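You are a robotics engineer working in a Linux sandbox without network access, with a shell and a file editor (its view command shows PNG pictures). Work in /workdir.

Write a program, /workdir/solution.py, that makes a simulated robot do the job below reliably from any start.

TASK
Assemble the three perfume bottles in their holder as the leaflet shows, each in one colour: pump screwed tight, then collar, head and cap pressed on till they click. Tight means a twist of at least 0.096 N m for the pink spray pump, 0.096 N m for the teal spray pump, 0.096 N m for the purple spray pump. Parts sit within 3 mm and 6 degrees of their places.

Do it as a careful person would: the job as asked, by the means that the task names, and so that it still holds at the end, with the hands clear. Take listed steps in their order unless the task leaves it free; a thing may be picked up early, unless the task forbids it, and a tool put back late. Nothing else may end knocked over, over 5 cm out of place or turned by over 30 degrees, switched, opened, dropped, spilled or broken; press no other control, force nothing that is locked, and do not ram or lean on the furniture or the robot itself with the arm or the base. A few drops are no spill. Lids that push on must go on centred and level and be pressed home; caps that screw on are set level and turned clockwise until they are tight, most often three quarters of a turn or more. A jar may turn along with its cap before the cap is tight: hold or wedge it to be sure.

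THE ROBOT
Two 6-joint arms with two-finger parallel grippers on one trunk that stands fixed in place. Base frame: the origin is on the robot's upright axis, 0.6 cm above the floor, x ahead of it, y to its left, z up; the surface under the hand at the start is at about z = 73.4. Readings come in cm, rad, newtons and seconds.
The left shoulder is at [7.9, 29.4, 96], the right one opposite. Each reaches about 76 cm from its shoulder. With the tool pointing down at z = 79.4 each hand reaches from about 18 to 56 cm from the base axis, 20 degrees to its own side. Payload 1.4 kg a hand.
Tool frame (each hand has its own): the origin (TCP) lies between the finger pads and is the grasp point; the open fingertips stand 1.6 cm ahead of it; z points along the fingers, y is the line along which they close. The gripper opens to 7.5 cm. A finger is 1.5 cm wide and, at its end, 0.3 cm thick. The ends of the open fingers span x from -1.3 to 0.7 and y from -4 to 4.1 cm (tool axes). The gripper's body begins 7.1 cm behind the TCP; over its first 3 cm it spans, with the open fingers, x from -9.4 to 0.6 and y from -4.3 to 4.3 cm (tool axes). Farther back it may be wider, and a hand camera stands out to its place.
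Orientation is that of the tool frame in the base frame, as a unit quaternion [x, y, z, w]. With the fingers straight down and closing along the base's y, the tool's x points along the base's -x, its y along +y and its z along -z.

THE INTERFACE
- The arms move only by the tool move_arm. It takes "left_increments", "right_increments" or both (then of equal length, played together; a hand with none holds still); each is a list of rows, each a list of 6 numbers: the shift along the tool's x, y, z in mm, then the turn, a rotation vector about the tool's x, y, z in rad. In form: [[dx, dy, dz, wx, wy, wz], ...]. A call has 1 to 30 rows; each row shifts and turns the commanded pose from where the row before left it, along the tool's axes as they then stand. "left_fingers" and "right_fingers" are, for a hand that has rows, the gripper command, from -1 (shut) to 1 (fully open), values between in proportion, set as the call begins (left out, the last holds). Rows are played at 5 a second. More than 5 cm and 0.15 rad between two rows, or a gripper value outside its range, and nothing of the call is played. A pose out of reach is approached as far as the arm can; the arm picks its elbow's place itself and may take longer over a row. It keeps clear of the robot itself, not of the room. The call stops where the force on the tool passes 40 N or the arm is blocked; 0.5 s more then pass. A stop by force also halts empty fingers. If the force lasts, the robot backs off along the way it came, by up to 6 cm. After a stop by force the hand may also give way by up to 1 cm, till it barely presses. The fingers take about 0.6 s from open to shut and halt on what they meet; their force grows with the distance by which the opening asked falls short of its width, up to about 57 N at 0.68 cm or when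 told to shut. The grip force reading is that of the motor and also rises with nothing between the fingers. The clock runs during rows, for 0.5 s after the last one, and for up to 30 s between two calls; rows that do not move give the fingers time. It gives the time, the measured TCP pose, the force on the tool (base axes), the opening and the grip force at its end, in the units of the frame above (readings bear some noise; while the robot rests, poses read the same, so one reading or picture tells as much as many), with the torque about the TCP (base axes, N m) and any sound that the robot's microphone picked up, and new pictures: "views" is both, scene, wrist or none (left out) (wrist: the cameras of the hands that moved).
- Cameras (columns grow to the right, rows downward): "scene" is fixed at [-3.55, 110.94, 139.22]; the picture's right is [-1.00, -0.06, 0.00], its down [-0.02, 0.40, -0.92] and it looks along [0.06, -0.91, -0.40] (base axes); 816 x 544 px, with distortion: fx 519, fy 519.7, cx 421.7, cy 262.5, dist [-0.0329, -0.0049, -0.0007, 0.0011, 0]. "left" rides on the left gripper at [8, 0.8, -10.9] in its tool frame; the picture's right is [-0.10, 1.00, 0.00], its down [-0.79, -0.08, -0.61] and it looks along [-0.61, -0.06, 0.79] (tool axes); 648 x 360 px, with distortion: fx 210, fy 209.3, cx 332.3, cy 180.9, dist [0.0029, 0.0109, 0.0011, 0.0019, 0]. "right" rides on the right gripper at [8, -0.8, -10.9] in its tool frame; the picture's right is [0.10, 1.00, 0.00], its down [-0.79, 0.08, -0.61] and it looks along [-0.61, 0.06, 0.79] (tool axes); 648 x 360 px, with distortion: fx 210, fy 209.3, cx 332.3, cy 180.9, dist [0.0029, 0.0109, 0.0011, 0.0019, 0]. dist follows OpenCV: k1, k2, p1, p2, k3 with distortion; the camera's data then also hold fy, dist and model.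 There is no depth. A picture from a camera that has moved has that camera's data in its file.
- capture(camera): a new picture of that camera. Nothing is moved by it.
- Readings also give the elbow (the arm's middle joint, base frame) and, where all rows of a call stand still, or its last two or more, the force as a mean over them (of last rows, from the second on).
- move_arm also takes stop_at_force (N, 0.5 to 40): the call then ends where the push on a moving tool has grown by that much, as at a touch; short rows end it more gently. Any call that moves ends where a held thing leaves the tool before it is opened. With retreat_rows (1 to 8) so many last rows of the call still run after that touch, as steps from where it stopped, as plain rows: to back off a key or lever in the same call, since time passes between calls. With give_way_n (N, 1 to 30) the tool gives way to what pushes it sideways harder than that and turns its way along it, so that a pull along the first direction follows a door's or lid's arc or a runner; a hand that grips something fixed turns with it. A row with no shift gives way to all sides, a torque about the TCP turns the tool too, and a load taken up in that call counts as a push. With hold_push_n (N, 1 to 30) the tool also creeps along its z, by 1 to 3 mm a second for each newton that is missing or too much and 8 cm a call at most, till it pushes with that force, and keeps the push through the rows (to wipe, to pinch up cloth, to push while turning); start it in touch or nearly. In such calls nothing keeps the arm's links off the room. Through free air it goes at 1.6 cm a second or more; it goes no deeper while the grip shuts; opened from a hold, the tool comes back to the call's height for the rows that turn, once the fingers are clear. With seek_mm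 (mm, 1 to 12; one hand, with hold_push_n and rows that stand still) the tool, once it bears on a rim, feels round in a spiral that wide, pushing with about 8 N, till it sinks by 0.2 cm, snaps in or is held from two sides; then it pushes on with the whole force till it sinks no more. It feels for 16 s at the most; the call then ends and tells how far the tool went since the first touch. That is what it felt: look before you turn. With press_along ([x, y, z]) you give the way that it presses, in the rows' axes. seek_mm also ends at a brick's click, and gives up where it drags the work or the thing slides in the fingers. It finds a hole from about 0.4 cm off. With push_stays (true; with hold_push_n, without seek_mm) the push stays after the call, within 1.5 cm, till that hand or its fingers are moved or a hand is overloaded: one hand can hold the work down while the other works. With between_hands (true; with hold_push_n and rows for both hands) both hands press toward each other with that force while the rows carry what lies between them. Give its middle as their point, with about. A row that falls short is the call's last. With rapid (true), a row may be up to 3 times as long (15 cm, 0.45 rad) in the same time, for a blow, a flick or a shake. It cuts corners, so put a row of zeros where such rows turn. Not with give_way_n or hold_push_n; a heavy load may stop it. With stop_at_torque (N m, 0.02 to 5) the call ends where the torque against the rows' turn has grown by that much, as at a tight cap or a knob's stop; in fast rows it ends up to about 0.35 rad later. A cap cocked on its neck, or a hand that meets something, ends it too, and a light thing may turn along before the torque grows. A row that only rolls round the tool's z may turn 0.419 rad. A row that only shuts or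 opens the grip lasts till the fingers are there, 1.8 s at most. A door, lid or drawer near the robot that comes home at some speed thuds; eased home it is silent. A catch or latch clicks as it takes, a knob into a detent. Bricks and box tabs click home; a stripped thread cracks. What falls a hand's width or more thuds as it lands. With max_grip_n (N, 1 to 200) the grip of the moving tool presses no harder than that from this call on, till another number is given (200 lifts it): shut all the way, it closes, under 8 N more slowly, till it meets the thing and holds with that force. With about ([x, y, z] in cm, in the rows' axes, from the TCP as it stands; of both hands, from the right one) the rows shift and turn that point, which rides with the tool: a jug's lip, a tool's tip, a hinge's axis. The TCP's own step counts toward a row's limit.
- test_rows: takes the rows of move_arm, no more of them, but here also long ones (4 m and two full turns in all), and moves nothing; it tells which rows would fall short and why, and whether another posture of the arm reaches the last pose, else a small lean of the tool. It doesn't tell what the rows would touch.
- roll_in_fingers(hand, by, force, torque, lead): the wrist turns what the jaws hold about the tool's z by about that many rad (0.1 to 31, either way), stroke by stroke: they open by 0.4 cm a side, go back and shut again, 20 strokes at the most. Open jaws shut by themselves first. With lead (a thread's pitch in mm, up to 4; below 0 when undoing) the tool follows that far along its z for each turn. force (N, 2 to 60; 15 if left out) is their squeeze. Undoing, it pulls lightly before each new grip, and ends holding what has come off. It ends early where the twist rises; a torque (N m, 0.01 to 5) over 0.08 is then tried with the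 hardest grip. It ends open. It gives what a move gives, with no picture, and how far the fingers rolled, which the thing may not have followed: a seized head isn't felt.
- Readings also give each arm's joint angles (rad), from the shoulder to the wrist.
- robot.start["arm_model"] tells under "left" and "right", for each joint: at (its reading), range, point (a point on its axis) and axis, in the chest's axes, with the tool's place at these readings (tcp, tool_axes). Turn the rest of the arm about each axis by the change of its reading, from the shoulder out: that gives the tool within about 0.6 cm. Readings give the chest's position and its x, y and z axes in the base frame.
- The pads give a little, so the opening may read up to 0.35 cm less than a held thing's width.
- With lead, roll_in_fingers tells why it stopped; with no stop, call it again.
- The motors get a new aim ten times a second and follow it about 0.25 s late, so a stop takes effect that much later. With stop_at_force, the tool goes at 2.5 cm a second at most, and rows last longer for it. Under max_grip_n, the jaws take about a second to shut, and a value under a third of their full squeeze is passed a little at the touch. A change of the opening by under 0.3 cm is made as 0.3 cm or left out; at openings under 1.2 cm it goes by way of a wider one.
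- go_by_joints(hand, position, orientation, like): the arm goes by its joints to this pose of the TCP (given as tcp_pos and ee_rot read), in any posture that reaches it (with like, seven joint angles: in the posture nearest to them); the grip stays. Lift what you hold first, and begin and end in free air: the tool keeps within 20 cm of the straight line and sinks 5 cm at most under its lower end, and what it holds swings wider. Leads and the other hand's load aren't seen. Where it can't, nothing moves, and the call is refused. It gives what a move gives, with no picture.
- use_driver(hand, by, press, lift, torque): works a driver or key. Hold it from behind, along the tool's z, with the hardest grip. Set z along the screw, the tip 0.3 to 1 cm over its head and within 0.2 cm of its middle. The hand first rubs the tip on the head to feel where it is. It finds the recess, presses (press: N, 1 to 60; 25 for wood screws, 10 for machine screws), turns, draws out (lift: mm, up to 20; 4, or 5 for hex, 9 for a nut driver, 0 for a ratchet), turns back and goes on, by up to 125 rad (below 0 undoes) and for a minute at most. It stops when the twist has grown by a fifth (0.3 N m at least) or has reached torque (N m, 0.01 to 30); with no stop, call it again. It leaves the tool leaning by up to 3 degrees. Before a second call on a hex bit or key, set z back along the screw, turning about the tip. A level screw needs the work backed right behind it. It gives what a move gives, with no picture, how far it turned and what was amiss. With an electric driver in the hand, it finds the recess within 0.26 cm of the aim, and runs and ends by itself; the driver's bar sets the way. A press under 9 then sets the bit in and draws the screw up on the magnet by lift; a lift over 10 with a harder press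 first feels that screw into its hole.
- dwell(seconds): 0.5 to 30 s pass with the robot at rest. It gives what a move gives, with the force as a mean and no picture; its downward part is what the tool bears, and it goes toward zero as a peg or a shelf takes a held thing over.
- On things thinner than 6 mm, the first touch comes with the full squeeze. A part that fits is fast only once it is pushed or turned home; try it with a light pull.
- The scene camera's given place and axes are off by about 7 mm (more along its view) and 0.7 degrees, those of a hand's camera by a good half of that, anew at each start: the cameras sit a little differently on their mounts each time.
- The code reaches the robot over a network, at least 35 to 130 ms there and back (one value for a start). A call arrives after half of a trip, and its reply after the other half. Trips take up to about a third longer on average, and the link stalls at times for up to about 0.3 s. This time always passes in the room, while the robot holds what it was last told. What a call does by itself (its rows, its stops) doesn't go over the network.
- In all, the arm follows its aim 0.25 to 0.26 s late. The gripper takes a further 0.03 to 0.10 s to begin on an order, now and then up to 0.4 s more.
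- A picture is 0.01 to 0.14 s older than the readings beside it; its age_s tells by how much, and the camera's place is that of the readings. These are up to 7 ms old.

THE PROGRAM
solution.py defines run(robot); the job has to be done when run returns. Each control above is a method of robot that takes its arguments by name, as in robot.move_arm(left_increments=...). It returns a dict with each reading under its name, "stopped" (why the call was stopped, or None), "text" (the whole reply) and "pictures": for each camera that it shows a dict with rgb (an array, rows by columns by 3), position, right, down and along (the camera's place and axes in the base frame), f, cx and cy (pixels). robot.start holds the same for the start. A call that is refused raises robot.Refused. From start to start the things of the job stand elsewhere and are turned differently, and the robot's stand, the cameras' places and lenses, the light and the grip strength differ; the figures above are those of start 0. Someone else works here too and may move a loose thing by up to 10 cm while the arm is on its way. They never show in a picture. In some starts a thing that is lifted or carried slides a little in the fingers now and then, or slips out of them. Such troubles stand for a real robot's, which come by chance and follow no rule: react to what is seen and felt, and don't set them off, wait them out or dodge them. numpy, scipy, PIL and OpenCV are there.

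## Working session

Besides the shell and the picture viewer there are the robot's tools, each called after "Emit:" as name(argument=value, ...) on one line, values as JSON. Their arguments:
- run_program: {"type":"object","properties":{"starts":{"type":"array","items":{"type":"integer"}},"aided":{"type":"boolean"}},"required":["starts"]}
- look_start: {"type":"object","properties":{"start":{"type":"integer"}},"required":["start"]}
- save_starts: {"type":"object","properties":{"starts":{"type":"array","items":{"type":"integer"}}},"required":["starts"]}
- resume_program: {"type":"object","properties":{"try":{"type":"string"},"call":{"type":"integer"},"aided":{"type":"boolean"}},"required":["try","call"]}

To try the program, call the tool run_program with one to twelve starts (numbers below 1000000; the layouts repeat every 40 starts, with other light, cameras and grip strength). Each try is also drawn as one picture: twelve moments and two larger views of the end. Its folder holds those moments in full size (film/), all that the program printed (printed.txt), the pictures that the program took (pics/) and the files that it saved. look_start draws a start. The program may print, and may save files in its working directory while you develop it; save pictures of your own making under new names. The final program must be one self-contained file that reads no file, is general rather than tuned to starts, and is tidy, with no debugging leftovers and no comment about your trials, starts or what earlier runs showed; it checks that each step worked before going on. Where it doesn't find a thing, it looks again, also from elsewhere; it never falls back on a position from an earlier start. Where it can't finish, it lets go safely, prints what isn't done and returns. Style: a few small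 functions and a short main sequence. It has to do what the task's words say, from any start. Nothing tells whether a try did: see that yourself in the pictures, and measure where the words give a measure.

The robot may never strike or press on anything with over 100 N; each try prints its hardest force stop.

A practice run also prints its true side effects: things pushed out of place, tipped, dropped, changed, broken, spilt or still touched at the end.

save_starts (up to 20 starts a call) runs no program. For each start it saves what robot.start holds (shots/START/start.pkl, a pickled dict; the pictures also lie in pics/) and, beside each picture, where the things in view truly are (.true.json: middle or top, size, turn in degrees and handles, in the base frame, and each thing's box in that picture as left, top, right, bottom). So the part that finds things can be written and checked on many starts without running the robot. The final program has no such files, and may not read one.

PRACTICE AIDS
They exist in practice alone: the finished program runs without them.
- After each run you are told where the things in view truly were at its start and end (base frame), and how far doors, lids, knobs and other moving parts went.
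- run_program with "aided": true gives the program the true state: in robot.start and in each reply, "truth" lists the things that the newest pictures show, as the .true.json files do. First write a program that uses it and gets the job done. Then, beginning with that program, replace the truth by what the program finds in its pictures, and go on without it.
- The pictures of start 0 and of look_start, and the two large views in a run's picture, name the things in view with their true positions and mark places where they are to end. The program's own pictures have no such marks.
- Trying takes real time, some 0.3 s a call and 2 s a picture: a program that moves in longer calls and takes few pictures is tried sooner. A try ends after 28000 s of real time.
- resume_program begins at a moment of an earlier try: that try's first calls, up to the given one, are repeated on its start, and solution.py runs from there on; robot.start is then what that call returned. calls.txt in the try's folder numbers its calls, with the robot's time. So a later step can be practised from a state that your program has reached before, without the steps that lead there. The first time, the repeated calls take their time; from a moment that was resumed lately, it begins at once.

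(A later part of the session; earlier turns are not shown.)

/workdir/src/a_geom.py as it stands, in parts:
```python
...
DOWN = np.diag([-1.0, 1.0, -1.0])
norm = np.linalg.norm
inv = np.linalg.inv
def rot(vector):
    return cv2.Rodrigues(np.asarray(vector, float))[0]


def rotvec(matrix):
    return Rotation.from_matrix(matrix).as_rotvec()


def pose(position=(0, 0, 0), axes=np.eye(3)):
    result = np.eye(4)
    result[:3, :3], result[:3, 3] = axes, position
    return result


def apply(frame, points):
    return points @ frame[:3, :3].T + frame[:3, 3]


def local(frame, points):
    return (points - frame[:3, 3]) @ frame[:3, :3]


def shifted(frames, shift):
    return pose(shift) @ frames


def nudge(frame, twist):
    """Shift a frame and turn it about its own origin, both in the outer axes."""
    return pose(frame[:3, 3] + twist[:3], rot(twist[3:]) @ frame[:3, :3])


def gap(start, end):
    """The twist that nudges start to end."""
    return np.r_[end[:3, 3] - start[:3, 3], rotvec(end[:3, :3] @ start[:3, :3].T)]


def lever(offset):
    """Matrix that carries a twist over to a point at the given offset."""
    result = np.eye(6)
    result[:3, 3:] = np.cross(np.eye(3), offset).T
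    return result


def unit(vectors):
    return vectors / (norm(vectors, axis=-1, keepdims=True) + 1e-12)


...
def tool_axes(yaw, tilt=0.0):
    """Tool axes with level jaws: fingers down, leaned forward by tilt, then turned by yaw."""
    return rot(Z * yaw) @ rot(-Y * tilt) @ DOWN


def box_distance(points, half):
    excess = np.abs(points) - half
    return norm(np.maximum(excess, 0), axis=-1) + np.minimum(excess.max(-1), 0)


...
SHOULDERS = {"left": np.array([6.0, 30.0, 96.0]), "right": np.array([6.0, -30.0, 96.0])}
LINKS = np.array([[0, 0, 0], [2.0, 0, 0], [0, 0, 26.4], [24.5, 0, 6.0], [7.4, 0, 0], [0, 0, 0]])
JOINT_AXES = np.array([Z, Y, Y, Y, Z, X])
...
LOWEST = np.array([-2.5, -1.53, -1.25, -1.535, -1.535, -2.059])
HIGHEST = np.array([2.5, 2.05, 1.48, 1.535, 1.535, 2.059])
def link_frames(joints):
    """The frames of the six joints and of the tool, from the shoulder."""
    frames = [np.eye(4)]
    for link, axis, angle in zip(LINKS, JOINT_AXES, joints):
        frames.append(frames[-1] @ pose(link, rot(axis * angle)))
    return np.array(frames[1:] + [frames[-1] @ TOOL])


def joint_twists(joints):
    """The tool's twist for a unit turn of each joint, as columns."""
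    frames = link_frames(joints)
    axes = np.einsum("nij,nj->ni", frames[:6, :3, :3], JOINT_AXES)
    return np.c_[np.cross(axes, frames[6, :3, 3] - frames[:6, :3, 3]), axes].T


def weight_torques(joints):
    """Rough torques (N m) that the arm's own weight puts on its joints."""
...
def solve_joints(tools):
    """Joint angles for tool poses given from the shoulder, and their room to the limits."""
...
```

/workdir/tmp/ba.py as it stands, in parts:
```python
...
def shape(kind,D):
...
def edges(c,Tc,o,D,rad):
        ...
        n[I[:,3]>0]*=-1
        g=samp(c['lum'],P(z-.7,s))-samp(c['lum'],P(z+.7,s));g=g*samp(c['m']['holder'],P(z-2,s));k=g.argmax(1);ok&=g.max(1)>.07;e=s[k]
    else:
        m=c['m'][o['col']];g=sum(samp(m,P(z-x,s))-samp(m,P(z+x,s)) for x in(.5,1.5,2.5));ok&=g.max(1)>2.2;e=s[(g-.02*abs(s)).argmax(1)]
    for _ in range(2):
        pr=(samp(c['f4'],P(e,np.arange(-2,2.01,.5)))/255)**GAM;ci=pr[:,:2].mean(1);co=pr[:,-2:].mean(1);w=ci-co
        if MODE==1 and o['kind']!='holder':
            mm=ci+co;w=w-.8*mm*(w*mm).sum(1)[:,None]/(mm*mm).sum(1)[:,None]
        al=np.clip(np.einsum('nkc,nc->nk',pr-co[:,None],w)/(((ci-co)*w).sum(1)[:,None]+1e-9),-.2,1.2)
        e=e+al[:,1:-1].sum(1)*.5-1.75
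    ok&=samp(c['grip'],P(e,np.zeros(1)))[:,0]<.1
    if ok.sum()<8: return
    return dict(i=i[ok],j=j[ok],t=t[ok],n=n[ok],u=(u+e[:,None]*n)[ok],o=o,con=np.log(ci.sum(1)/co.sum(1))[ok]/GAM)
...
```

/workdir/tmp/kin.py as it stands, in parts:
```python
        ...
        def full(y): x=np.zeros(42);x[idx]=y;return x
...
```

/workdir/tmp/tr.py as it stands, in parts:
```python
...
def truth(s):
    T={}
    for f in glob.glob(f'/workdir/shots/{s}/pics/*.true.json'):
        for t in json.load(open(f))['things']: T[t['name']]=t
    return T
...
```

```bash
cd /workdir; python3 - <<'E'
import re
s=open('src/a_geom.py').read()
s=s.replace('''    return cv2.Rodrigues(np.asarray(vector, float))[0]''','''    return Rotation.from_rotvec(vector).as_matrix()''')
s=s.replace('''    result = np.eye(4)
    result[:3, :3], result[:3, 3] = axes, position
''','''    result = np.zeros(np.broadcast_shapes(np.shape(position)[:-1], axes.shape[:-2]) + (4, 4))
    result[..., :3, :3], result[..., :3, 3], result[..., 3, 3] = axes, position, 1
''')
s=s.replace('''    return points @ frame[:3, :3].T + frame[:3, 3]
''','''    offset = frame[:3, 3] if frame.ndim == 2 else frame[:, None, :3, 3]
    return points @ np.swapaxes(frame[..., :3, :3], -1, -2) + offset
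''')
s=s.replace('''zip(LINKS, JOINT_AXES, joints):
        frames.append(frames[-1] @ pose(link, rot(axis * angle)))''','''zip(LINKS, JOINT_AXES, np.transpose(joints)):
        frames.append(frames[-1] @ pose(link, rot(np.multiply.outer(angle, axis))))''')
s=s.replace('''    return rot(Z * yaw) @ rot(-Y * tilt) @ DOWN''','''    return rot(np.multiply.outer(yaw, Z)) @ rot(np.multiply.outer(tilt, -Y)) @ DOWN''')
open('src/a_geom.py','w').write(s)
E
cat > src/b_things.py <<'E'

# ---------------------------------------------------------------- things

COLOURS = ("pink", "teal", "purple")  # from left to right, as on the leaflet
KINDS = ("bottle", "pump", "collar", "head", "cap")  # in the leaflet's order
POCKET_HALF, POCKET_STEP, POCKET_FLOOR, HOLDER_TOP = np.array([1.82, 2.21]), 8.5, 0.5, 2.12
CORNERS = np.array([[1, 1], [-1, 1], [-1, -1], [1, -1]])


class Prism:
    """An upright prism on a rounded rectangle; given one half width only, a cylinder."""

    def __init__(self, bottom, top, half_x, half_y=None, radius=None, bevel=0.05):
        self.bottom, self.top, self.radius = bottom, top, radius or half_x
        self.half = np.array([half_x, half_y or half_x])
        angles = (np.arange(32) + 0.5) * np.pi / 16
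        circle = np.c_[np.cos(angles), np.sin(angles)]
        rings = [(bottom, 0), (top - bevel, 0), (top - 0.3 * bevel, 0.3 * bevel), (top, 0.9 * bevel)]
        self.corners = np.vstack([np.c_[np.sign(circle) * (self.half - self.radius) + circle * (self.radius - inset),
                                        np.full(32, height)] for height, inset in rings])

    def distance(self, points):
        aside = box_distance(points[..., :2], self.half - self.radius) - self.radius
        above = np.maximum(self.bottom - points[..., 2], points[..., 2] - self.top)
        return np.hypot(np.maximum(aside, 0), np.maximum(above, 0)) + np.minimum(np.maximum(aside, above), 0)


SHAPES = {
    "bottle": [Prism(0, 5.2, 2.08, 1.68, 0.25, 0.2), Prism(5.2, 6.2, 0.76)],
    "pump": [Prism(0, 1.55, 1.04)],
    "collar": [Prism(0, 0.35, 1.65), Prism(0, 1.68, 1.33)],
    "head": [Prism(0, 1.3, 0.69)],
    "cap": [Prism(0, 3.6, 1.63, bevel=0.08)],
    "holder": [Prism(0, HOLDER_TOP, 3.5, 12.5, 0.05)],
    "block": [Prism(0, 5.1, 8.5, 1.6, 0.2, 0.1)],
    "leaflet": [Prism(0, 30.0, 0.3, 21.0, 0.1)],
}
PUMP_RODS = [Prism(-4.27, -1.45, 0.15), Prism(-1.0, 0, 0.36), Prism(1.55, 2.45, 0.2)]  # tube, body, stem
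HOLDER_RIMS = [np.c_[CORNERS * half + [0, offset], np.full(4, HOLDER_TOP)] for half, offset in
               [(SHAPES["holder"][0].half, 0)] + [(POCKET_HALF, k * POCKET_STEP) for k in (-1, 0, 1)]]


class Thing:
    """A part or a fixture. While an arm holds it, its place is kept in that hand's frame."""

    def __init__(self, kind, colour, place):
        self.kind, self.colour, self.place = kind, colour, place
        self.prisms = list(SHAPES[kind])
        self.rods = PUMP_RODS if kind == "pump" else []
        self.arm = None

    def __str__(self):
        return f"{self.colour} {self.kind}"

    @property
    def frame(self):
        return self.arm.hand @ self.place if self.arm else self.place

    @property
    def middle(self):
        return apply(self.frame, Z * self.prisms[-1].top / 2)

    @property
    def skin(self):
        """A few points of the surface, in the thing's own frame."""
        return np.vstack([prism.corners[1::5] for prism in self.prisms] + [rod.corners[::24] for rod in self.rods])

    def distance(self, points):
        points = local(self.frame, points)
        return np.min([prism.distance(points) for prism in self.prisms + self.rods], axis=0)


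# ---------------------------------------------------------------- the hand's shape

FULL_OPENING = 7.5
PAD = np.array([0, 0, 0.8])  # the middle of the fingertip pads, in the hand's frame
OPEN_TIP = np.array([0.6, 3.88, 1.42])  # the corner of an open finger that its camera sees topmost
# Sections of a finger: z, least x, greatest x and thickness.
FINGER = np.array([[1.55, -0.6, 0.55, 0.25], [0.2, -1.6, 0.7, 0.45], [-1.8, -2.9, 0.7, 0.9],
                   [-3.9, -4.4, 0.7, 1.7], [-5.4, -9.4, 0.7, 2.35], [-7.0, -9.4, 0.7, 2.35]])
# Balls round the gripper's body, the camera's rod and the camera: centre and radius.
BODY = np.array([[x, y, -8.5, 2.0] for x in (-1.2, -4.4, -7.6) for y in (-3.2, 0, 3.2)]
                + [[-4.4, 0, z, 3.3] for z in (-12, -15, -18)]
                + [[x, 0, -12, 1.3] for x in (1, 3.5, 6)] + [[8.8, 0, -12, 2.2]])


def finger_corners(opening, sections=FINGER):
    """Corners of both fingers, by finger, section and corner."""
    return np.array([[[[x, side * (opening / 2 + y), z] for x in (least, (least + most) / 2, most) for y in (0, thick)]
                      for z, least, most, thick in sections] for side in (-1, 1)])


def hand_balls(opening):
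    """The hand as balls (centre and radius) in its own frame."""
    sections = np.vstack([FINGER, (FINGER[1:4] + FINGER[:3]) / 2])
    points = finger_corners(opening, sections).reshape(-1, 3)
    return np.vstack([np.c_[points, np.zeros(len(points))], BODY])

E
cat > src/c_vision.py <<'E'

# ---------------------------------------------------------------- pictures

GREY_PATCH = np.s_[305:345, 230:400]  # the gripper's body, which gives the white balance


def sample(image, pixels):
    pixels = pixels.astype(np.float32)
    flat = pixels[None] if pixels.ndim == 2 else pixels
    values = cv2.remap(image, flat[..., 0], flat[..., 1], cv2.INTER_LINEAR, borderMode=cv2.BORDER_REPLICATE)
    return (values[0] if pixels.ndim == 2 else values).astype(np.float32) / 255


def colour_masks(rgb):
    logs = np.log(cv2.GaussianBlur(rgb.astype(np.float32), (0, 0), 0.7) + 6)
    logs -= logs[GREY_PATCH].mean((0, 1))
    red, light, blue = logs[..., 0] - logs[..., 1], logs[..., 1], logs[..., 2] - logs[..., 1]
    neutral = np.hypot(red, blue) < 0.16
    masks = {"pink": (red > 0.36) & (blue > -0.04) & (blue < 0.75 * red),
             "purple": (blue > 0.2) & (red > 0.1) & (blue > 0.9 * red),
             "teal": (red < -0.17) & (blue > 0.6 * red - 0.1),
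             "wooden": (blue < -0.15) & (red > 0.03) & (red < 0.1 - 1.1 * blue),
             "pale": (blue < -0.2) & (red > 0) & (red < -0.62 * blue),
             "white": neutral & (light > 0.55),
             "black": neutral & (light < 0.4)}
    return {name: mask.astype(np.uint8) * 255 for name, mask in masks.items()}


class Picture:
    """A hand camera's picture with the state in which the arm took it."""

    def __init__(self, data, arm):
        self.arm, self.posture, self.opening = arm, arm.posture, arm.opening
        self.rgb = np.ascontiguousarray(data["rgb"], np.uint8)
        self.size = np.array(self.rgb.shape[1::-1])
        self.focal = np.array([data["f"], data.get("fy", data["f"])])
        self.centre = np.array([data["cx"], data["cy"]])
        self.distortion = np.array(data.get("dist", np.zeros(5)))
        self.masks = colour_masks(self.rgb)
        self.free = self.beside_gripper()

    @property
    def camera(self):
        return self.arm.true_hand(self.posture) @ self.arm.mount

    def project(self, points):
        """Pixels of points that are given in the camera's frame."""
        x, y = np.moveaxis(points[..., :2] / np.maximum(points[..., 2:], 0.1), -1, 0)
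        k1, k2, p1, p2 = self.distortion[:4]
        square = np.minimum(x * x + y * y, 4)
        radial = 1 + k1 * square + k2 * square ** 2 + 2 * np.clip(p1 * y + p2 * x, -0.01, 0.01)
        return np.stack([x * radial + p2 * square, y * radial + p1 * square], -1) * self.focal + self.centre

    def ray(self, pixel):
        ray = np.r_[(pixel - self.centre) / self.focal, 1]
        return ray + np.r_[(pixel - self.project(ray)) / self.focal, 0]

    def point_at(self, pixel, height):
        camera = self.camera
        ray = camera[:3, :3] @ self.ray(pixel)
        return camera[:3, 3] + ray * (height - camera[2, 3]) / min(ray[2], -0.01)

    def beside_gripper(self):
        """Mask of what neither the picture's border nor the hand itself hides."""
        hidden = np.full(self.rgb.shape[:2], 255, np.uint8)
        hidden[1:-1, 1:-1] = 0
        solids = [finger[k:k + 2].reshape(-1, 3) for finger in finger_corners(self.opening) for k in range(5)]
        solids.append(np.array(list(itertools.product((0.7, -4), (-5.5, 5.5), (-6.0, -13)))))
        for solid in solids:
            pixels = self.project(local(self.arm.mount, solid))
            cv2.fillConvexPoly(hidden, cv2.convexHull(np.round(pixels).astype(np.int32)), 255)
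        return 255 - cv2.dilate(hidden, np.ones((7, 7)))


def fingertip_pixels(pictures):
    """The open fingertips, which stay sharp in the mean of pictures from different places."""
    mean = np.mean([picture.rgb[..., 0] for picture in pictures], axis=0, dtype=np.float32)
    tips = []
    for side in (-1, 1):
        guess = pictures[0].project(local(pictures[0].arm.mount, OPEN_TIP * [1, side, 1]))
        left, top = np.round(guess).astype(int) - 35
        window = cv2.resize(mean[top:top + 70, left:left + 70], None, fx=4, fy=4, interpolation=cv2.INTER_CUBIC)
        dark = np.percentile(window[-40:], 8)
        mask = window < dark + 0.4 * (np.percentile(window, 60) - dark)
        labels = cv2.connectedComponents(mask.astype(np.uint8))[1]
        rows, columns = np.nonzero(labels == np.bincount(labels[-1], labels[-1] > 0).argmax())
        corner = np.array([columns[rows < rows.min() + 8].mean(), rows.min()])
        tips.append((corner + 0.5) / 4 - 0.5 + [left, top])
    return tips


# ---------------------------------------------------------------- outlines

class Outline:
    """Points on the outline that a thing should show in a picture."""

    def __init__(self, thing, picture, camera):
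        self.thing, self.picture, self.camera = thing, picture, camera
        self.view = inv(camera) @ thing.frame
        self.range = norm(thing.middle - camera[:3, 3])
        solids = HOLDER_RIMS if thing.kind == "holder" else [prism.corners for prism in thing.prisms]
        solids = [apply(self.view, solid) for solid in solids]
        self.hulls, self.points, self.normals = [], np.zeros((0, 3)), np.zeros((0, 2))
        pixels = picture.project(np.vstack(solids))
        self.low, self.high = pixels.min(0) - 3, pixels.max(0) + 3
        if (self.high > 0).all() and (self.low < picture.size).all():
            self.trace(solids)
        self.whole = max(len(self.points), 1)

    def trace(self, solids):
        owners = []
        for index, solid in enumerate(solids):
            if self.thing.kind == "holder":
                solid = np.vstack([np.linspace(a, b, 12) for a, b in zip(solid, np.roll(solid, 1, 0))])
                solid = solid[solid[:, 2] > 0.4 * norm(solid[:, :2], axis=1)]
            if len(solid) < 14 or solid[:, 2].min() < 1:
                continue
            flat = (solid[:, :2] / solid[:, 2:]).astype(np.float32)
            start = solid[cv2.convexHull(flat, returnPoints=False).ravel()]
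            corners = self.picture.project(start)
            sides = np.roll(corners, -1, 0) - corners
            normals = unit(sides[:, ::-1] * [1, -1])
            ends = np.cumsum(norm(sides, axis=1))
            steps = np.arange(0.01, ends[-1] - 0.01, max(1.5, ends[-1] / 90))
            side = np.searchsorted(ends, steps)
            rest = ((ends[side] - steps) / norm(sides[side], axis=1))[:, None]
            is_pocket = self.thing.kind == "holder" and index > 0
            self.points = np.vstack([self.points, start[side] * rest + np.roll(start, -1, 0)[side] * (1 - rest)])
            self.normals = np.vstack([self.normals, normals[side] * (-1 if is_pocket else 1)])
            owners += [len(self.hulls)] * len(side)
            real = norm(sides, axis=1) > 1e-3
            self.hulls.append((normals[real], (normals * corners).sum(1)[real]))
        if self.thing.kind != "holder" and len(self.hulls) > 1:
            outside = self.outside(self.pixels)
            outside[owners, np.arange(len(owners))] = np.inf
            self.keep(outside.min(0) > 1)

    @property
    def pixels(self):
        return self.picture.project(self.points)

    def outside(self, pixels):
        """How far pixels lie outside each of the thing's convex pieces."""
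        return np.array([(pixels @ normals.T - offsets).max(1) for normals, offsets in self.hulls])

    def keep(self, chosen):
        self.points, self.normals = self.points[chosen], self.normals[chosen]

    def in_sight(self, points, others):
        """Which of the points no other thing hides or blends with."""
        if not len(points):
            return np.zeros(0, bool)
        pixels, eye = self.picture.project(points), self.camera[:3, 3]
        clear = sample(self.picture.free, pixels) > 0.9
        for other in others:
            if other.thing is self.thing or (other.low > pixels.max(0)).any() or (other.high < pixels.min(0)).any():
                continue
            if other.thing.kind not in KINDS:
                clear &= ~blocks_sight(other.thing, apply(self.camera, points), eye)
            elif other.hulls and (other.range < self.range or other.thing.colour == self.thing.colour
                                  or self.thing.kind not in KINDS):
                clear &= other.outside(pixels).min(0) > 2
        return clear

    def contrast(self, reach):
        """The best share of the outline that has the thing's colour inside only, and its shift."""
        mask = self.picture.masks["pale" if self.thing.kind == "holder" else self.thing.colour]
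        every = len(self.points) // 50 + 1
        pixels, normals = self.pixels[::every], self.normals[::every]
        steps = np.linspace(-reach, reach, 2 * int(min(reach, 12)) + 1)
        shifts = np.stack(np.meshgrid(steps, steps), -1).reshape(-1, 1, 2)
        scores = (sample(mask, pixels - 1.5 * normals + shifts) - sample(mask, pixels + 1.5 * normals + shifts)).mean(1)
        best = np.argmax(scores - 0.15 * norm(shifts[:, 0], axis=1) / (reach + 1))
        return scores[best], shifts[best, 0]

    def edge_offsets(self, shift, reach):
        """How far out the picture's edge lies from each point, and where there is one."""
        pixels, rgb = self.pixels, self.picture.rgb

        def across(image, offsets, steps):
            return sample(image, pixels[:, None] + (offsets[:, None] + steps)[..., None] * self.normals[:, None])

        offsets, steps = self.normals @ shift, np.arange(-reach, reach + 0.1, 0.5)
        if self.thing.kind == "holder":
            inner, outer = (np.log(across(rgb, offsets + d, steps)[..., 1] + 0.03) for d in (-0.7, 0.7))
            strength = (inner - outer) * across(self.picture.masks["wooden"], offsets - 2, steps) / 0.07
        else:
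            mask = self.picture.masks[self.thing.colour]
            strength = sum(across(mask, offsets - d, steps) - across(mask, offsets + d, steps)
                           for d in (0.5, 1.5, 2.5)) / 2.2
        offsets = offsets + steps[(strength * (1 - 0.03 * np.abs(steps))).argmax(1)]
        for _ in range(2):
            profile = across(rgb, offsets, np.arange(-2, 2.1, 0.5)) ** 1.8
            inner, outer = profile[:, :2].mean(1), profile[:, -2:].mean(1)
            weights, shade = inner - outer, unit(inner + outer)
            if self.thing.kind in KINDS:
                weights = weights - 0.8 * shade * (weights * shade).sum(1, keepdims=True)
            share = np.einsum("nkc,nc->nk", profile - outer[:, None], weights)
            share /= ((inner - outer) * weights).sum(1, keepdims=True) + 1e-9
            offsets = offsets + 0.5 * np.clip(share[:, 1:-1], -0.2, 1.2).sum(1) - 1.75
        return offsets, strength.max(1) > 1

    def rod_offsets(self, others, shift, reach):
        """Points on the middle line of a pump's white rods, their normals and offsets."""
        spots = np.array([[height, rod.radius] for rod in self.thing.rods
                          for height in np.arange(rod.bottom + 0.25, rod.top - 0.15, 0.15)])
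        points = apply(self.view, np.outer(spots[:, 0], Z))
        pixels = self.picture.project(points)
        widths = np.maximum(spots[:, 1] * self.picture.focal[0] / np.maximum(points[:, 2], 1), 1)
        normals = unit((self.picture.project(points + 0.01 * self.view[:3, 2]) - pixels)[:, ::-1] * [1, -1])
        steps = (normals @ shift)[:, None] + np.arange(-reach, reach + 0.1, 0.125)

        def blue(offsets):
            places = pixels[:, None] + (steps + offsets[:, None])[..., None] * normals[:, None]
            return sample(self.picture.rgb, places).min(-1)

        rises = [blue(side * (widths - 0.8)) - blue(side * (widths + 0.8)) for side in (-1, 1)]
        best = np.arange(len(points)), cv2.blur(rises[0] + rises[1], (7, 1)).argmax(1)
        found = np.minimum(*rises)[best] > 0.02 + 0.1 * blue(0 * widths)[best]
        found &= self.in_sight(points, others) & (self.outside(pixels).min(0) > 2)
        return points[found], normals[found], steps[best][found]

    def slopes(self, points, normals):
        """Change of the points' offsets with a twist of the thing, in world axes."""
        depth = points[:, 2:]
        push = np.c_[normals, -(normals * points[:, :2] / depth).sum(1)] * self.picture.focal[0] / depth
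        axes = self.camera[:3, :3]
        return np.c_[push @ axes.T, np.cross(points - self.view[:3, 3], push) @ axes.T]


def blocks_sight(fixture, points, eye):
    """Which points lie behind a box-shaped fixture; the holder's pockets are open."""
    prism, points, eye = fixture.prisms[0], local(fixture.frame, points), local(fixture.frame, eye)
    rays = eye - points + 1e-9
    crossings = [(np.r_[side * (prism.half + 0.15), height] - points) / rays
                 for side, height in ((-1, prism.bottom - 1), (1, prism.top + 0.15))]
    enters, leaves = np.minimum(*crossings).max(1), np.maximum(*crossings).min(1)
    hidden = (enters < leaves) & (leaves > 0) & (enters < 1)
    if fixture.kind == "holder":
        for pocket in np.outer((-1, 0, 1), [0, POCKET_STEP]):
            ends = points[:, :2], (points + leaves[:, None] * rays)[:, :2]
            hidden &= np.max([box_distance(end - pocket, POCKET_HALF) for end in ends], axis=0) > 0
    return hidden


class Match:
    """The edges found along an outline, as normal equations for the thing's twist."""

    def __init__(self, outline, others, search, reach):
        self.thing = outline.thing
        shift = outline.contrast(search)[1] if search > reach else np.zeros(2)
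        offsets, found = outline.edge_offsets(shift, reach)
        self.share = np.mean(found & (np.abs(offsets) < 1))
        self.found = found.mean() > (0.2 if self.thing.kind not in KINDS else 0.4) and found.sum() >= 8
        expected = (outline.normals @ shift)[found]
        slopes, offsets = outline.slopes(outline.points[found], outline.normals[found]), offsets[found]
        slopes = np.c_[slopes, outline.normals[found], np.ones(len(offsets))]
        if self.thing.rods:
            points, normals, more = outline.rod_offsets(others, shift, max(reach, min(search, 8)))
            slopes = np.vstack([slopes, np.c_[outline.slopes(points, normals), normals, np.zeros(len(more))]])
            offsets, expected = np.r_[offsets, more], np.r_[expected, normals @ shift]
        weights = 1 / (1 + ((offsets - expected) / (0.3 * reach)) ** 2) ** 2 / (0.25 * reach) ** 2
        # The last three unknowns let a whole outline shift and swell a little, and are eliminated.
        matrix = slopes.T @ (slopes * weights[:, None]) + np.diag([0] * 6 + [100, 100, 25])
        vector = slopes.T @ (weights * offsets)
        carry = matrix[:6, 6:] @ inv(matrix[6:, 6:])
        self.matrix, self.vector = matrix[:6, :6] - carry @ matrix[6:, :6], vector[:6] - carry @ vector[6:]

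E
cat > src/d_world.py <<'E'

# ---------------------------------------------------------------- the model of the room

STANDING = np.array([1, 1, 0.01, 0.002, 0.002, 0.2])  # doubt about a thing that stands on the table
LYING = np.array([1, 1, 0.5, 0.15, 0.15, 0.15])
BEAM_MIDDLE, BEAM_HALF = np.array([2.0, 0, 12.3]), np.array([12.0, 41.0, 3.5])  # carries the shoulders


class World:
    """All things and both arms' errors, with one joint covariance."""

    def __init__(self, robot):
        self.covariance = np.zeros((0, 0))
        self.slots = {}
        self.things = {}
        self.pictures = []
        self.arms = [Arm(robot, side, self) for side in SHOULDERS]

    def doubt(self, owner, deviations, anew=False):
        """Add to the uncertainty of an arm or a thing, or set it anew."""
        if owner not in self.slots:
            self.slots[owner] = len(self.covariance) + np.arange(len(deviations))
            self.covariance = np.pad(self.covariance, (0, len(deviations)))
        slot = self.slots[owner]
        if anew:
            self.fade(slot, 0)
        self.covariance[slot, slot] += np.square(deviations)

    def fade(self, slot, factor):
        self.covariance[slot] *= factor
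        self.covariance[:, slot] *= factor

    def add(self, thing, deviations):
        self.things[thing.colour, thing.kind] = thing
        self.doubt(str(thing), deviations, anew=True)

    def hand_slopes(self, arm, posture, point):
        """Twist of a point that rides with the hand, by all unknowns."""
        slopes = np.zeros((6, len(self.covariance)))
        slopes[:, self.slots[arm]] = lever(point - arm.true_hand(posture)[:3, 3]) @ arm.error_slopes(posture)
        return slopes

    def thing_slopes(self, thing):
        slopes, axes = np.zeros((6, len(self.covariance))), np.eye(3)
        if thing.arm:
            slopes, axes = self.hand_slopes(thing.arm, thing.arm.posture, thing.frame[:3, 3]), thing.arm.hand[:3, :3]
        slopes[:, self.slots[str(thing)]] = np.kron(np.eye(2), axes)
        return slopes

    def outlines(self, picture):
        camera = picture.camera
        return [Outline(thing, picture, camera) for thing in self.things.values()]

    def matches(self, picture, covariance, widest, reach):
        """Each visible thing's match, with the slopes of its twist against the camera."""
        outlines = self.outlines(picture)
        camera_slopes = self.hand_slopes(picture.arm, picture.posture, np.zeros(3))
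        for outline in outlines:
            outline.keep(outline.in_sight(outline.points, outlines))
            if len(outline.points) >= 10 and outline.thing.kind != "leaflet":
                slopes = self.thing_slopes(outline.thing) - lever(outline.thing.frame[:3, 3]) @ camera_slopes
                moves = outline.slopes(outline.points, outline.normals)
                spread = np.sqrt(np.max((moves @ (slopes @ covariance @ slopes.T) * moves).sum(1)) + 1e-6)
                yield Match(outline, outlines, min(3 * spread, widest), reach), slopes

    def observe(self, picture):
        """Correct the model by a picture. Gives, for things in view, the share of outline that fits."""
        size = len(self.covariance)
        change, covariance, matches = np.zeros(size), self.covariance, []
        for widest, reach in ((24, 4), (12, 4), (0, 3), (0, 2), (0, 2)):
            matches = list(self.matches(picture, covariance, widest, reach))
            matrix, vector = np.zeros((size, size)), np.zeros(size)
            for match, slopes in matches:
                if match.found and (reach > 2 or match.share > 0.3):
                    matrix += slopes.T @ match.matrix @ slopes
                    vector += slopes.T @ match.vector
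            covariance = np.linalg.solve(np.eye(size) + self.covariance @ matrix, self.covariance)
            step = covariance @ (vector + matrix @ change) - change
            change += step
            for arm in self.arms:
                arm.correct(step[self.slots[arm]])
            for thing in self.things.values():
                thing.place = nudge(thing.place, step[self.slots[str(thing)]])
        self.covariance = (covariance + covariance.T) / 2
        return {match.thing: match.share for match, _ in matches}

    def clearance(self, balls, skip=(), table=True):
        """Least distance of each set of balls (centre and radius) from the room and the things in it."""
        points, radii = balls[..., :3], balls[..., 3]
        room = (box_distance(points - BEAM_MIDDLE, BEAM_HALF) - radii).min(-1) - 0.8
        if table:
            room = np.minimum(room, (points[..., 2] - radii).min(-1))
        for thing in self.things.values():
            if thing not in skip and not thing.arm:
                size = 20 if thing.kind == "holder" or thing.kind == "block" else 30 if thing.kind == "leaflet" else 8
                near = np.square(points - thing.middle).sum(-1) < np.square(size + radii)
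                distances = np.full(radii.shape, np.inf)
                distances[near] = thing.distance(points[near]) - radii[near]
                room = np.minimum(room, distances.min(-1) - (0.7 if thing.kind == "leaflet" else 0))
        return room

E
cat > src/e_arm.py <<'E'

# ---------------------------------------------------------------- arms

# An arm's errors, six numbers a row: twist of its base, joint offsets, sag per torque, backlash,
# twist of the tool, and a twist that is new in each posture.
USUAL_ERRORS = np.array([[0, 0, -74.0, 0, 0, 0], [0] * 6, [0, 0, 0.004, 0.004, 0, 0],
                         [0.0022, 0.0002, 0.0002, 0.0003, 0.0005, 0.0005], [0] * 6, [0] * 6])
ERROR_DOUBTS = np.array([[0.6, 0.4, 1.0, 0.005, 0.02, 0.003], [0.015, 0.025, 0.03, 0.045, 0.04, 0.045],
                         [0, 0.003, 0.007, 0.007, 0.007, 0.004], [0.0005] * 6,
                         [0.3, 0.3, 0.3, 0.008, 0.015, 0.03], [0.04] * 3 + [0.0015] * 3])
ERROR_DRIFT = np.array([[0.02] * 3 + [0.0004] * 3, [0.0006] * 6] + [[0] * 6] * 4)


class Trouble(Exception):
    """A step has not worked."""


class Posture:
    """Joint angles, the side of its backlash that each joint rests on, and the torques on them."""

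    def __init__(self, joints, lash):
        self.joints, self.lash, self.torques = joints, lash, weight_torques(joints)


class Arm:
    """One arm: its readings, its command and where its hand truly is."""

    def __init__(self, robot, side, world):
        self.robot, self.side, self.world = robot, side, world
        self.shoulder = SHOULDERS[side]
        self.errors = USUAL_ERRORS.copy()
        self.posture = self.held = None
        world.doubt(self, ERROR_DOUBTS.ravel())
        self.read(robot.start)
        self.command = self.reading
        data = robot.start["pictures"][side]
        axes = Rotation.from_matrix(np.transpose([data["right"], data["down"], data["along"]])).as_matrix()
        self.mount = inv(self.reading) @ pose(data["position"], axes)

    def read(self, reply):
        self.reply = reply
        axes = Rotation.from_quat(reply[f"{self.side}_ee_rot"]).as_matrix()
        self.reading = pose(reply[f"{self.side}_tcp_pos"], axes)
        self.opening = reply[f"{self.side}_gripper_width"]
        self.force, self.moment = (np.array(reply[f"{self.side}_{name}"]) for name in ("ft_force", "moment"))
        joints = solve_joints(shifted(self.reading, -self.shoulder))[0]
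        lash = np.clip(self.posture.lash - (joints - self.posture.joints) / 0.0022, -1, 1) if self.posture else 0 * joints
        self.take(Posture(joints, lash))

    def take(self, posture):
        """Go over to another posture; the farther off it is, the less the known errors hold."""
        way = norm(posture.joints - self.posture.joints) if self.posture else 0
        kept = 0.9 * np.exp(-way / 0.3)
        self.errors[5] *= kept
        self.world.fade(self.world.slots[self][-6:], kept)
        drift = ERROR_DRIFT * np.sqrt(way)
        drift[5] = ERROR_DOUBTS[5] * np.sqrt(1 - kept ** 2)
        self.world.doubt(self, drift.ravel())
        self.posture = posture
        self.hand = self.true_hand(posture)

    def correct(self, step):
        self.errors = self.errors + step.reshape(6, 6)
        self.hand = self.true_hand(self.posture)

    def true_joints(self, posture):
        return posture.joints + self.errors[1] + self.errors[2] * posture.torques + self.errors[3] * posture.lash

    def true_hand(self, posture):
        base, tool = nudge(pose(self.shoulder), self.errors[0]), nudge(pose(), self.errors[4])
        return nudge(base @ link_frames(self.true_joints(posture))[6] @ tool, self.errors[5])

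    def error_slopes(self, posture):
        hand, twists = self.true_hand(posture), joint_twists(self.true_joints(posture))
        return np.hstack([lever(hand[:3, 3] - self.shoulder - self.errors[0, :3]), twists, twists * posture.torques,
                          twists * posture.lash, np.kron(np.eye(2), hand[:3, :3]), np.eye(6)])

    def joints_for(self, hands, torques=None):
        """Joint readings that bring the hand to true poses, and their room to the limits."""
        base, tool = nudge(pose(self.shoulder), self.errors[0]), nudge(pose(), self.errors[4])
        joints = solve_joints(inv(base) @ hands @ inv(tool))[0]
        stretched = joints[..., 2] - LOWEST[2]
        joints = joints - self.errors[1] - self.errors[2] * (self.posture.torques if torques is None else torques)
        return joints, np.minimum(np.minimum(joints - LOWEST, HIGHEST - joints).min(-1), stretched)

    def exact_joints(self, hand):
        return self.joints_for(hand, weight_torques(self.joints_for(hand)[0]))[0]

    def hands_at(self, joints):
        base, tool = nudge(pose(self.shoulder), self.errors[0]), nudge(pose(), self.errors[4])
        return base @ link_frames(joints + self.errors[1] + self.errors[2] * self.posture.torques)[6] @ tool

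    def balls(self, hands, opening):
        """The hand and its wrist motor at these poses, as balls in the world."""
        balls = hand_balls(opening)
        wrist, tool = link_frames(self.joints_for(hands)[0])[[4, 6]]
        motor = apply(hands @ inv(tool) @ wrist, np.array([[0, 0, 6.5]]))
        centres = np.concatenate([apply(hands, balls[:, :3]), motor], axis=1)
        return np.dstack([centres, np.tile(np.r_[balls[:, 3], 4.3], (len(hands), 1))])

    def rows(self, commands):
        steps = inv(np.array([self.command, *commands[:-1]])) @ np.array(commands)
        return np.c_[10 * steps[:, :3, 3], rotvec(steps[:, :3, :3])].tolist()

    def play(self, commands, opening=None, **options):
        """Send commanded poses. Tells whether all of them were played."""
        if opening is not None:
            options[f"{self.side}_fingers"] = float(np.clip(2 * opening / FULL_OPENING - 1, -1, 1))
        for first in range(0, len(commands), 30):
            part = commands[first:first + 30]
            self.read(self.robot.move_arm(**{f"{self.side}_increments": self.rows(part)}, **options))
            self.command = part[-1]
            if self.reply["stopped"] or "out of reach" in self.reply["text"]:
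                self.command = self.reading
                return False
        return True

    def snap(self):
        """Come to rest and take a picture."""
        self.play([self.command], views="wrist")
        picture = Picture(self.reply["pictures"][self.side], self)
        self.world.pictures = self.world.pictures[-40:] + [picture]
        return picture

    def look(self):
        return self.world.observe(self.snap())

    def slide(self, hand, step=1.0, **options):
        """Move the hand straight to a true pose, by changing the command as much as the hand is off."""
        twist = gap(self.reading, shifted(link_frames(self.exact_joints(nudge(hand, -self.errors[5])) - self.errors[3] * self.posture.lash)[6], self.shoulder))
        count = int(max(norm(twist[:3]) / step, norm(twist[3:]) / (0.06 * step))) + 1
        return self.play([nudge(self.command, twist * (k + 1) / count) for k in range(count)], **options)

    def settle(self, hand, within=0.05, tries=6):
        """Correct the command until the hand rests at a true pose."""
        for _ in range(tries):
            off = gap(self.hand, hand)
            if norm(off * [1, 1, 0.5, 5, 5, 5]) < within:
                break
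            self.slide(nudge(hand, -0.25 * off) if norm(off[:3]) < 0.2 else hand)

    def joint_path(self, waypoints, pace=1.0):
        """Joint angles through the waypoints, in steps that one row can take."""
        path = []
        for start, end in zip(waypoints, waypoints[1:]):
            tools = link_frames(np.linspace(start, end, 9))[6]
            steps = inv(tools[:-1]) @ tools[1:]
            size = max(norm(steps[:, :3, 3], axis=1).max() / 3.0, norm(rotvec(steps[:, :3, :3]), axis=1).max() / 0.12)
            path += list(np.linspace(start, end, int(8 * size / pace) + 2)[1:])
        return np.array(path)

    def follow(self, waypoints, pace=1.0, **options):
        start = solve_joints(shifted(self.command, -self.shoulder))[0]
        return self.play(list(shifted(link_frames(self.joint_path([start, *waypoints], pace))[6], self.shoulder)), **options)

    def calibrate_mount(self, pictures):
        """Place the camera against the fingers by where it sees their tips."""
        rays = [self.mount[:3, :3] @ pictures[0].ray(tip) for tip in fingertip_pixels(pictures)]
        first, second = (ray / ray[2] for ray in rays)
        position = OPEN_TIP * [1, 0, 1] - (first + second) * OPEN_TIP[1] / norm(second - first)
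        if norm(position - self.mount[:3, 3]) < 1.8:
            self.mount[:3, 3] = position
        for picture in pictures:
            picture.free = picture.beside_gripper()

E
cat > src/dev_log.py <<'E'

import pickle, time, traceback
np.set_printoptions(precision=2,suppress=True,linewidth=170)
class Rec:
    def __init__(s,robot):
        s._r=robot;s.start=robot.start;s.Refused=robot.Refused;s.n=0;s.f=open('log.pkl','wb');pickle.dump(('start',{},robot.start),s.f);s.truth={t['name']:t for t in robot.start.get('truth',[])}
    def __getattr__(s,name):
        if name.startswith('_'): raise AttributeError(name)
        def call(**k):
            o=getattr(s._r,name)(**k);s.n+=1;pickle.dump((name,k,o),s.f);s.f.flush()
            s.truth.update({t['name']:t for t in o.get('truth') or []});return o
        return call
NOTES=None
def note(*a):
    global NOTES
    NOTES=NOTES or open('notes.txt','w')
    print(f'[{REC.n}]',*a,file=NOTES,flush=True)
E
cat > src/x_survey.py <<'E'
def run(robot):
    global REC
    REC=robot=Rec(robot)
    w=World(robot)
    park=lambda a,sg:a.follow([a.joints_for(pose([27,sg*42,23],tool_axes(sg*.4,.1)))[0]])
    for a,sg in zip(w.arms,(1,-1)): park(a,sg)
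    for a,sg in zip(w.arms,(1,-1)):
        for x,y,z,yaw,tilt in[(28,38,20,0,-.2),(27,22,20,-.3,-.25),(26,4,18,-.3,-.15),(33,6,19,-1.2,0),(38,10,18,0,0),(38,20,18,.8,0),(40,30,18,-1.2,0),(40,32,18,-.2,0)]:
            q,m=a.joints_for(pose([x,sg*y,z],tool_axes(sg*yaw,tilt)))
            ok=a.follow([q]);a.snap();note(a.side,m,ok)
        park(a,sg)
E
cat > build.sh <<'E'
#!/bin/bash
cd /workdir; cat src/[a-m]_*.py "$@" > solution.py; python3 -m py_compile solution.py
E
chmod +x build.sh; ./build.sh src/dev_log.py src/x_survey.py; python3 - <<'E'
from solution import *
for x,y,z,yaw,tilt in[(27,42,23,.4,.1),(28,38,20,0,-.2),(27,22,20,-.3,-.25),(26,4,18,-.3,-.15),(33,6,19,-1.2,0),(38,10,18,0,0),(38,20,18,.8,0),(40,30,18,-1.2,0),(40,32,18,-.2,0)]:
    print(solve_joints(shifted(pose([x,y,z+74],tool_axes(yaw,tilt)),-SHOULDERS['left'])))
print(weight_torques(np.array([0,.5,0,1,.1,.2])))
E
df -h /workdir | tail -1
```

```text
(array([ 0.51, -0.04,  0.32,  1.19, -0.01,  0.11]), np.float64(0.34462928911381185))
(array([0.26, 0.21, 0.24, 1.32, 0.05, 0.26]), np.float64(0.21688981572316646))
(array([-0.35,  0.23,  0.23,  1.36, -0.01, -0.05]), np.float64(0.17455395959510644))
(array([-0.81,  0.5 , -0.1 ,  1.3 , -0.07, -0.51]), np.float64(0.2345275264666522))
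(array([-0.78,  0.51, -0.19,  1.25,  0.  ,  0.42]), np.float64(0.2828913206019459))
(array([-0.5 ,  0.58, -0.25,  1.25,  0.  , -0.5 ]), np.float64(0.28770154447417684))
(array([-0.19,  0.35,  0.09,  1.14,  0.  , -0.99]), np.float64(0.39589618995005305))
(array([-0.11,  0.35,  0.08,  1.14,  0.  ,  1.09]), np.float64(0.39448821194253614))
(array([ 0.03,  0.45, -0.06,  1.18,  0.  ,  0.23]), np.float64(0.3550492129716969))
[ 0.    8.6   4.88  0.1  -0.05 -0.  ]
/dev/vda        252G  3.0G   79G   4% /
```

Emit:
run_program(starts=[0,4,11,29], aided=true)

```text
start 0: the program ran to its end; ended at 60 s after 36 calls; force stops 0; side effects: none; picture: runs/006_start0/film.png
truly, at the start (base frame, cm): pink perfume bottle middle [49.6, 16.4, 76.5], turned -8.0 degrees; teal perfume bottle middle [50.6, 5.8, 76.5], turned 107.0 degrees; purple perfume bottle middle [38.3, 21.7, 76.5], turned 135.0 degrees; pink spray pump middle [35.6, -5.4, 74.5], turned -61.0 degrees; pink bottle collar middle [66.3, -21.3, 74.3], turned 93.0 degrees; pink spray head middle [46.6, -10.1, 74.1], turned -5.0 degrees; pink bottle cap middle [30.5, 15.0, 75.2], turned 149.0 degrees; teal spray pump middle [46.1, 5.5, 75.7], turned 107.0 degrees; teal bottle collar middle [53.4, -2.9, 74.3], turned -106.0 degrees; teal spray head middle [24.2, 3.8, 74.1], turned 8.0 degrees; teal bottle cap middle [50.3, 41.4, 75.2], turned 147.0 degrees; purple spray pump middle [49.0, 32.0, 74.4], turned 166.0 degrees; purple bottle collar middle [24.7, -21.4, 74.3], turned 54.0 degrees; purple spray head middle [45.2, 25.7, 74.1], turned -81.0 degrees; purple bottle cap middle [23.8, 17.0, 75.2], turned 123.0 degrees; pink gift box lid flap middle [34.0, 48.0, 73.6], turned to 0.0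 degrees (shut 90.0, open 0.0)
truly, at the end (base frame, cm): pink perfume bottle middle [49.6, 16.4, 76.5], turned -8.0 degrees; teal perfume bottle middle [50.6, 5.8, 76.5], turned 107.0 degrees; purple perfume bottle middle [38.3, 21.7, 76.5], turned 135.0 degrees; pink spray pump middle [35.6, -5.4, 74.5], turned -61.0 degrees; pink bottle collar middle [66.3, -21.3, 74.3], turned 93.0 degrees; pink spray head middle [46.6, -10.1, 74.1], turned -5.0 degrees; pink bottle cap middle [30.5, 15.0, 75.2], turned 149.0 degrees; teal spray pump middle [46.1, 5.5, 75.7], turned 107.0 degrees; teal bottle collar middle [53.4, -2.9, 74.3], turned -106.0 degrees; teal spray head middle [24.2, 3.8, 74.1], turned 8.0 degrees; teal bottle cap middle [50.3, 41.4, 75.2], turned 147.0 degrees; purple spray pump middle [49.0, 32.0, 74.4], turned 166.0 degrees; purple bottle collar middle [24.7, -21.4, 74.3], turned 54.0 degrees; purple spray head middle [45.2, 25.7, 74.1], turned -81.0 degrees; purple bottle cap middle [23.8, 17.0, 75.2], turned 123.0 degrees; pink gift box lid flap middle [34.0, 48.0, 73.6], turned to 0.0 degrees (shut 90.0, open 0.0)
truly, parts that move: pink gift box lid flap turns from 90 (shut) to 0 (open) degrees: 0 at the start, 0 to 0 on the way, 0 at the end

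start 4: the program ran to its end; ended at 59 s after 36 calls; force stops 0; side effects: none; picture: runs/006_start4/film.png
truly, at the start (base frame, cm): pink perfume bottle middle [28.4, 5.9, 78.0], turned 49.0 degrees; teal perfume bottle middle [48.6, 33.5, 78.0], turned 108.0 degrees; purple perfume bottle middle [39.3, 15.1, 78.0], turned -77.0 degrees; pink spray pump middle [43.0, 2.7, 76.0], turned 89.0 degrees; pink spray head middle [53.5, -22.8, 75.6], turned 19.0 degrees; pink bottle cap middle [44.7, 24.2, 76.7], turned -120.0 degrees; teal spray pump middle [43.5, -8.4, 76.0], turned -141.0 degrees; teal bottle collar middle [68.7, -22.4, 75.8], turned 16.0 degrees; teal spray head middle [46.1, 19.0, 75.6], turned 73.0 degrees; teal bottle cap middle [58.1, -7.3, 76.7], turned -81.0 degrees; purple spray pump middle [60.4, -20.5, 76.0], turned 159.0 degrees; purple spray head middle [67.1, 4.6, 75.6], turned 176.0 degrees; purple bottle cap middle [19.7, 10.3, 76.7], turned 138.0 degrees; pink gift box lid flap middle [21.0, 31.6, 75.1], turned to 0.0 degrees (shut 90.0, open 0.0); pink gift box lid middle [14.9, 37.3, 75.1], turned to -0.0 degrees (shut 90.0, open 0.0); pink gift box left lid wing middle [21.7, 44.2, 75.1], turned to 0.0 degrees (shut 90.0, open 0.0)
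truly, at the end (base frame, cm): pink perfume bottle middle [28.4, 5.9, 78.0], turned 49.0 degrees; teal perfume bottle middle [48.6, 33.5, 78.0], turned 108.0 degrees; purple perfume bottle middle [39.3, 15.1, 78.0], turned -77.0 degrees; pink spray pump middle [43.0, 2.7, 76.0], turned 89.0 degrees; pink bottle collar middle [78.9, -11.0, 75.8], turned -69.0 degrees; pink spray head middle [53.5, -22.8, 75.6], turned 19.0 degrees; pink bottle cap middle [44.7, 24.2, 76.7], turned -120.0 degrees; teal spray pump middle [43.5, -8.4, 76.0], turned -141.0 degrees; teal bottle collar middle [68.7, -22.4, 75.8], turned 16.0 degrees; teal spray head middle [46.1, 19.0, 75.6], turned 73.0 degrees; teal bottle cap middle [58.1, -7.3, 76.7], turned -81.0 degrees; purple spray pump middle [60.4, -20.5, 76.0], turned 159.0 degrees; purple bottle collar middle [66.9, -6.0, 75.8], turned -40.0 degrees; purple spray head middle [67.1, 4.6, 75.6], turned 176.0 degrees; pink gift box left back ear middle [15.7, 51.5, 75.1], turned to 0.0 degrees (shut 90.0, open 0.0); pink gift box back wall middle [8.4, 43.4, 75.1], turned to -0.0 degrees (shut 90.0, open 0.0)
truly, parts that move: pink gift box lid flap turns from 90 (shut) to 0 (open) degrees: 0 at the start, 0 to 0 on the way, 0 at the end; pink gift box lid turns from 90 (shut) to 0 (open) degrees: -0 at the start, -0 to -0 on the way, -0 at the end; pink gift box left lid wing turns from 90 (shut) to 0 (open) degrees: 0 at the start, 0 to 0 on the way, 0 at the end; pink gift box right back ear turns from 90 (shut) to 0 (open) degrees: 0 at the start, 0 to 0 on the way, 0 at the end; pink gift box back wall turns from 90 (shut) to 0 (open) degrees: -0 at the start, -0 to -0 on the way, -0 at the end; pink gift box left back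 ear turns from 90 (shut) to 0 (open) degrees: 0 at the start, 0 to 0 on the way, 0 at the end; pink gift box right lid wing turns from 90 (shut) to 0 (open) degrees: 0 at the start, 0 to 0 on the way, 0 at the end; pink gift box left side turns from 90 (shut) to 0 (open) degrees: -0 at the start, -0 to -0 on the way, -0 at the end

start 11: the program ran to its end; ended at 59 s after 36 calls; force stops 0; side effects: none; picture: runs/006_start11/film.png
truly, at the start (base frame, cm): pink perfume bottle middle [28.6, 21.1, 76.2], turned 72.0 degrees; teal perfume bottle middle [30.6, 37.0, 76.2], turned 141.0 degrees; purple perfume bottle middle [47.0, 21.0, 76.2], turned -87.0 degrees; pink spray pump middle [31.7, 4.3, 74.2], turned -164.0 degrees; pink bottle collar middle [29.6, -11.0, 74.0], turned -124.0 degrees; pink bottle cap middle [40.6, 42.7, 74.9], turned -35.0 degrees; teal spray pump middle [25.1, 12.3, 74.2], turned -125.0 degrees; teal bottle collar middle [47.7, 11.2, 74.0], turned -4.0 degrees; teal spray head middle [42.2, 18.6, 73.8], turned -88.0 degrees; teal bottle cap middle [24.8, 32.1, 74.9], turned 57.0 degrees; purple spray pump middle [17.6, 10.3, 74.2], turned -71.0 degrees; purple bottle collar middle [23.0, -10.3, 74.0], turned -153.0 degrees; purple spray head middle [33.5, 11.2, 73.8], turned 54.0 degrees; purple bottle cap middle [16.6, 46.6, 74.9], turned -28.0 degrees; pink gift box lid flap middle [25.9, 56.8, 73.3], turned to 0.0 degrees (shut 90.0, open 0.0); perfume bottles leaflet middle [60.6, 24.0, 86.4], turned -79.0 degrees
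truly, at the end (base frame, cm): pink perfume bottle middle [28.6, 21.1, 76.2], turned 72.0 degrees; teal perfume bottle middle [30.6, 37.0, 76.2], turned 141.0 degrees; purple perfume bottle middle [47.0, 21.0, 76.2], turned -87.0 degrees; pink spray pump middle [31.7, 4.3, 74.2], turned -164.0 degrees; pink spray head middle [43.5, -10.1, 73.8], turned -117.0 degrees; pink bottle cap middle [40.6, 42.7, 74.9], turned -35.0 degrees; teal spray pump middle [25.1, 12.3, 74.2], turned -125.0 degrees; teal bottle collar middle [47.7, 11.2, 74.0], turned -4.0 degrees; teal spray head middle [42.2, 18.6, 73.8], turned -88.0 degrees; teal bottle cap middle [24.8, 32.1, 74.9], turned 57.0 degrees; purple spray head middle [33.5, 11.2, 73.8], turned 54.0 degrees; purple bottle cap middle [16.6, 46.6, 74.9], turned -28.0 degrees; pink gift box lid flap middle [25.9, 56.8, 73.3], turned to 0.0 degrees (shut 90.0, open 0.0); pink blusher middle [44.4, -52.1, 73.5], turned -79.0 degrees; pink gift box lid middle [24.2, 65.0, 73.3], turned to -0.0 degrees (shut 90.0, open 0.0); pink gift box right lid wing middle [14.7, 62.8, 73.3], turned to 0.0 degrees (shut 90.0, open 0.0)
truly, parts that move: pink gift box lid flap turns from 90 (shut) to 0 (open) degrees: 0 at the start, 0 to 0 on the way, 0 at the end; pink gift box lid turns from 90 (shut) to 0 (open) degrees: -0 at the start, -0 to -0 on the way, -0 at the end; pink gift box right lid wing turns from 90 (shut) to 0 (open) degrees: 0 at the start, 0 to 0 on the way, 0 at the end; pink gift box left lid wing turns from 90 (shut) to 0 (open) degrees: 0 at the start, 0 to 0 on the way, 0 at the end

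start 29: the program ran to its end; ended at 59 s after 36 calls; force stops 0; side effects: none; picture: runs/006_start29/film.png
truly, at the start (base frame, cm): pink perfume bottle middle [37.2, 23.6, 77.0], turned -147.0 degrees; teal perfume bottle middle [35.6, 10.9, 77.0], turned 154.0 degrees; purple perfume bottle middle [28.0, 1.6, 77.0], turned -26.0 degrees; pink spray pump middle [26.2, 10.0, 74.9], turned -77.0 degrees; pink bottle collar middle [32.0, -5.9, 74.7], turned -90.0 degrees; pink spray head middle [45.2, 16.0, 74.5], turned 44.0 degrees; pink bottle cap middle [30.1, 20.3, 75.7], turned -65.0 degrees; teal spray pump middle [24.1, -14.3, 74.9], turned -180.0 degrees; teal bottle collar middle [52.2, -20.7, 74.7], turned 134.0 degrees; teal spray head middle [51.5, -4.4, 74.5], turned 172.0 degrees; teal bottle cap middle [50.3, 5.9, 75.7], turned -170.0 degrees; purple spray pump middle [43.2, -30.8, 74.9], turned -10.0 degrees; purple bottle collar middle [52.6, -13.1, 74.7], turned -166.0 degrees; purple spray head middle [42.7, 19.9, 74.5], turned -71.0 degrees; purple bottle cap middle [34.7, 3.7, 75.7], turned 65.0 degrees; pink gift box lid flap middle [44.2, 41.5, 74.0], turned to 0.0 degrees (shut 90.0, open 0.0)
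truly, at the end (base frame, cm): pink perfume bottle middle [37.2, 23.6, 77.0], turned -147.0 degrees; teal perfume bottle middle [35.6, 10.9, 77.0], turned 154.0 degrees; purple perfume bottle middle [28.0, 1.6, 77.0], turned -26.0 degrees; pink spray pump middle [26.2, 10.0, 74.9], turned -77.0 degrees; pink bottle collar middle [32.0, -5.9, 74.7], turned -90.0 degrees; pink spray head middle [45.2, 16.0, 74.5], turned 44.0 degrees; pink bottle cap middle [30.1, 20.3, 75.7], turned -65.0 degrees; teal spray pump middle [24.1, -14.3, 74.9], turned -180.0 degrees; teal bottle collar middle [52.2, -20.7, 74.7], turned 134.0 degrees; teal spray head middle [51.5, -4.4, 74.5], turned 172.0 degrees; teal bottle cap middle [50.3, 5.9, 75.7], turned -170.0 degrees; purple spray pump middle [43.2, -30.8, 74.9], turned -10.0 degrees; purple bottle collar middle [52.6, -13.1, 74.7], turned -166.0 degrees; purple spray head middle [42.7, 19.9, 74.5], turned -71.0 degrees; purple bottle cap middle [34.7, 3.7, 75.7], turned 65.0 degrees; pink gift box right lid wing middle [35.6, 50.8, 74.0], turned to 0.0 degrees (shut 90.0, open 0.0)
truly, parts that move: pink gift box lid flap turns from 90 (shut) to 0 (open) degrees: 0 at the start, 0 to 0 on the way, 0 at the end; pink gift box right lid wing turns from 90 (shut) to 0 (open) degrees: 0 at the start, 0 to 0 on the way, 0 at the end
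```

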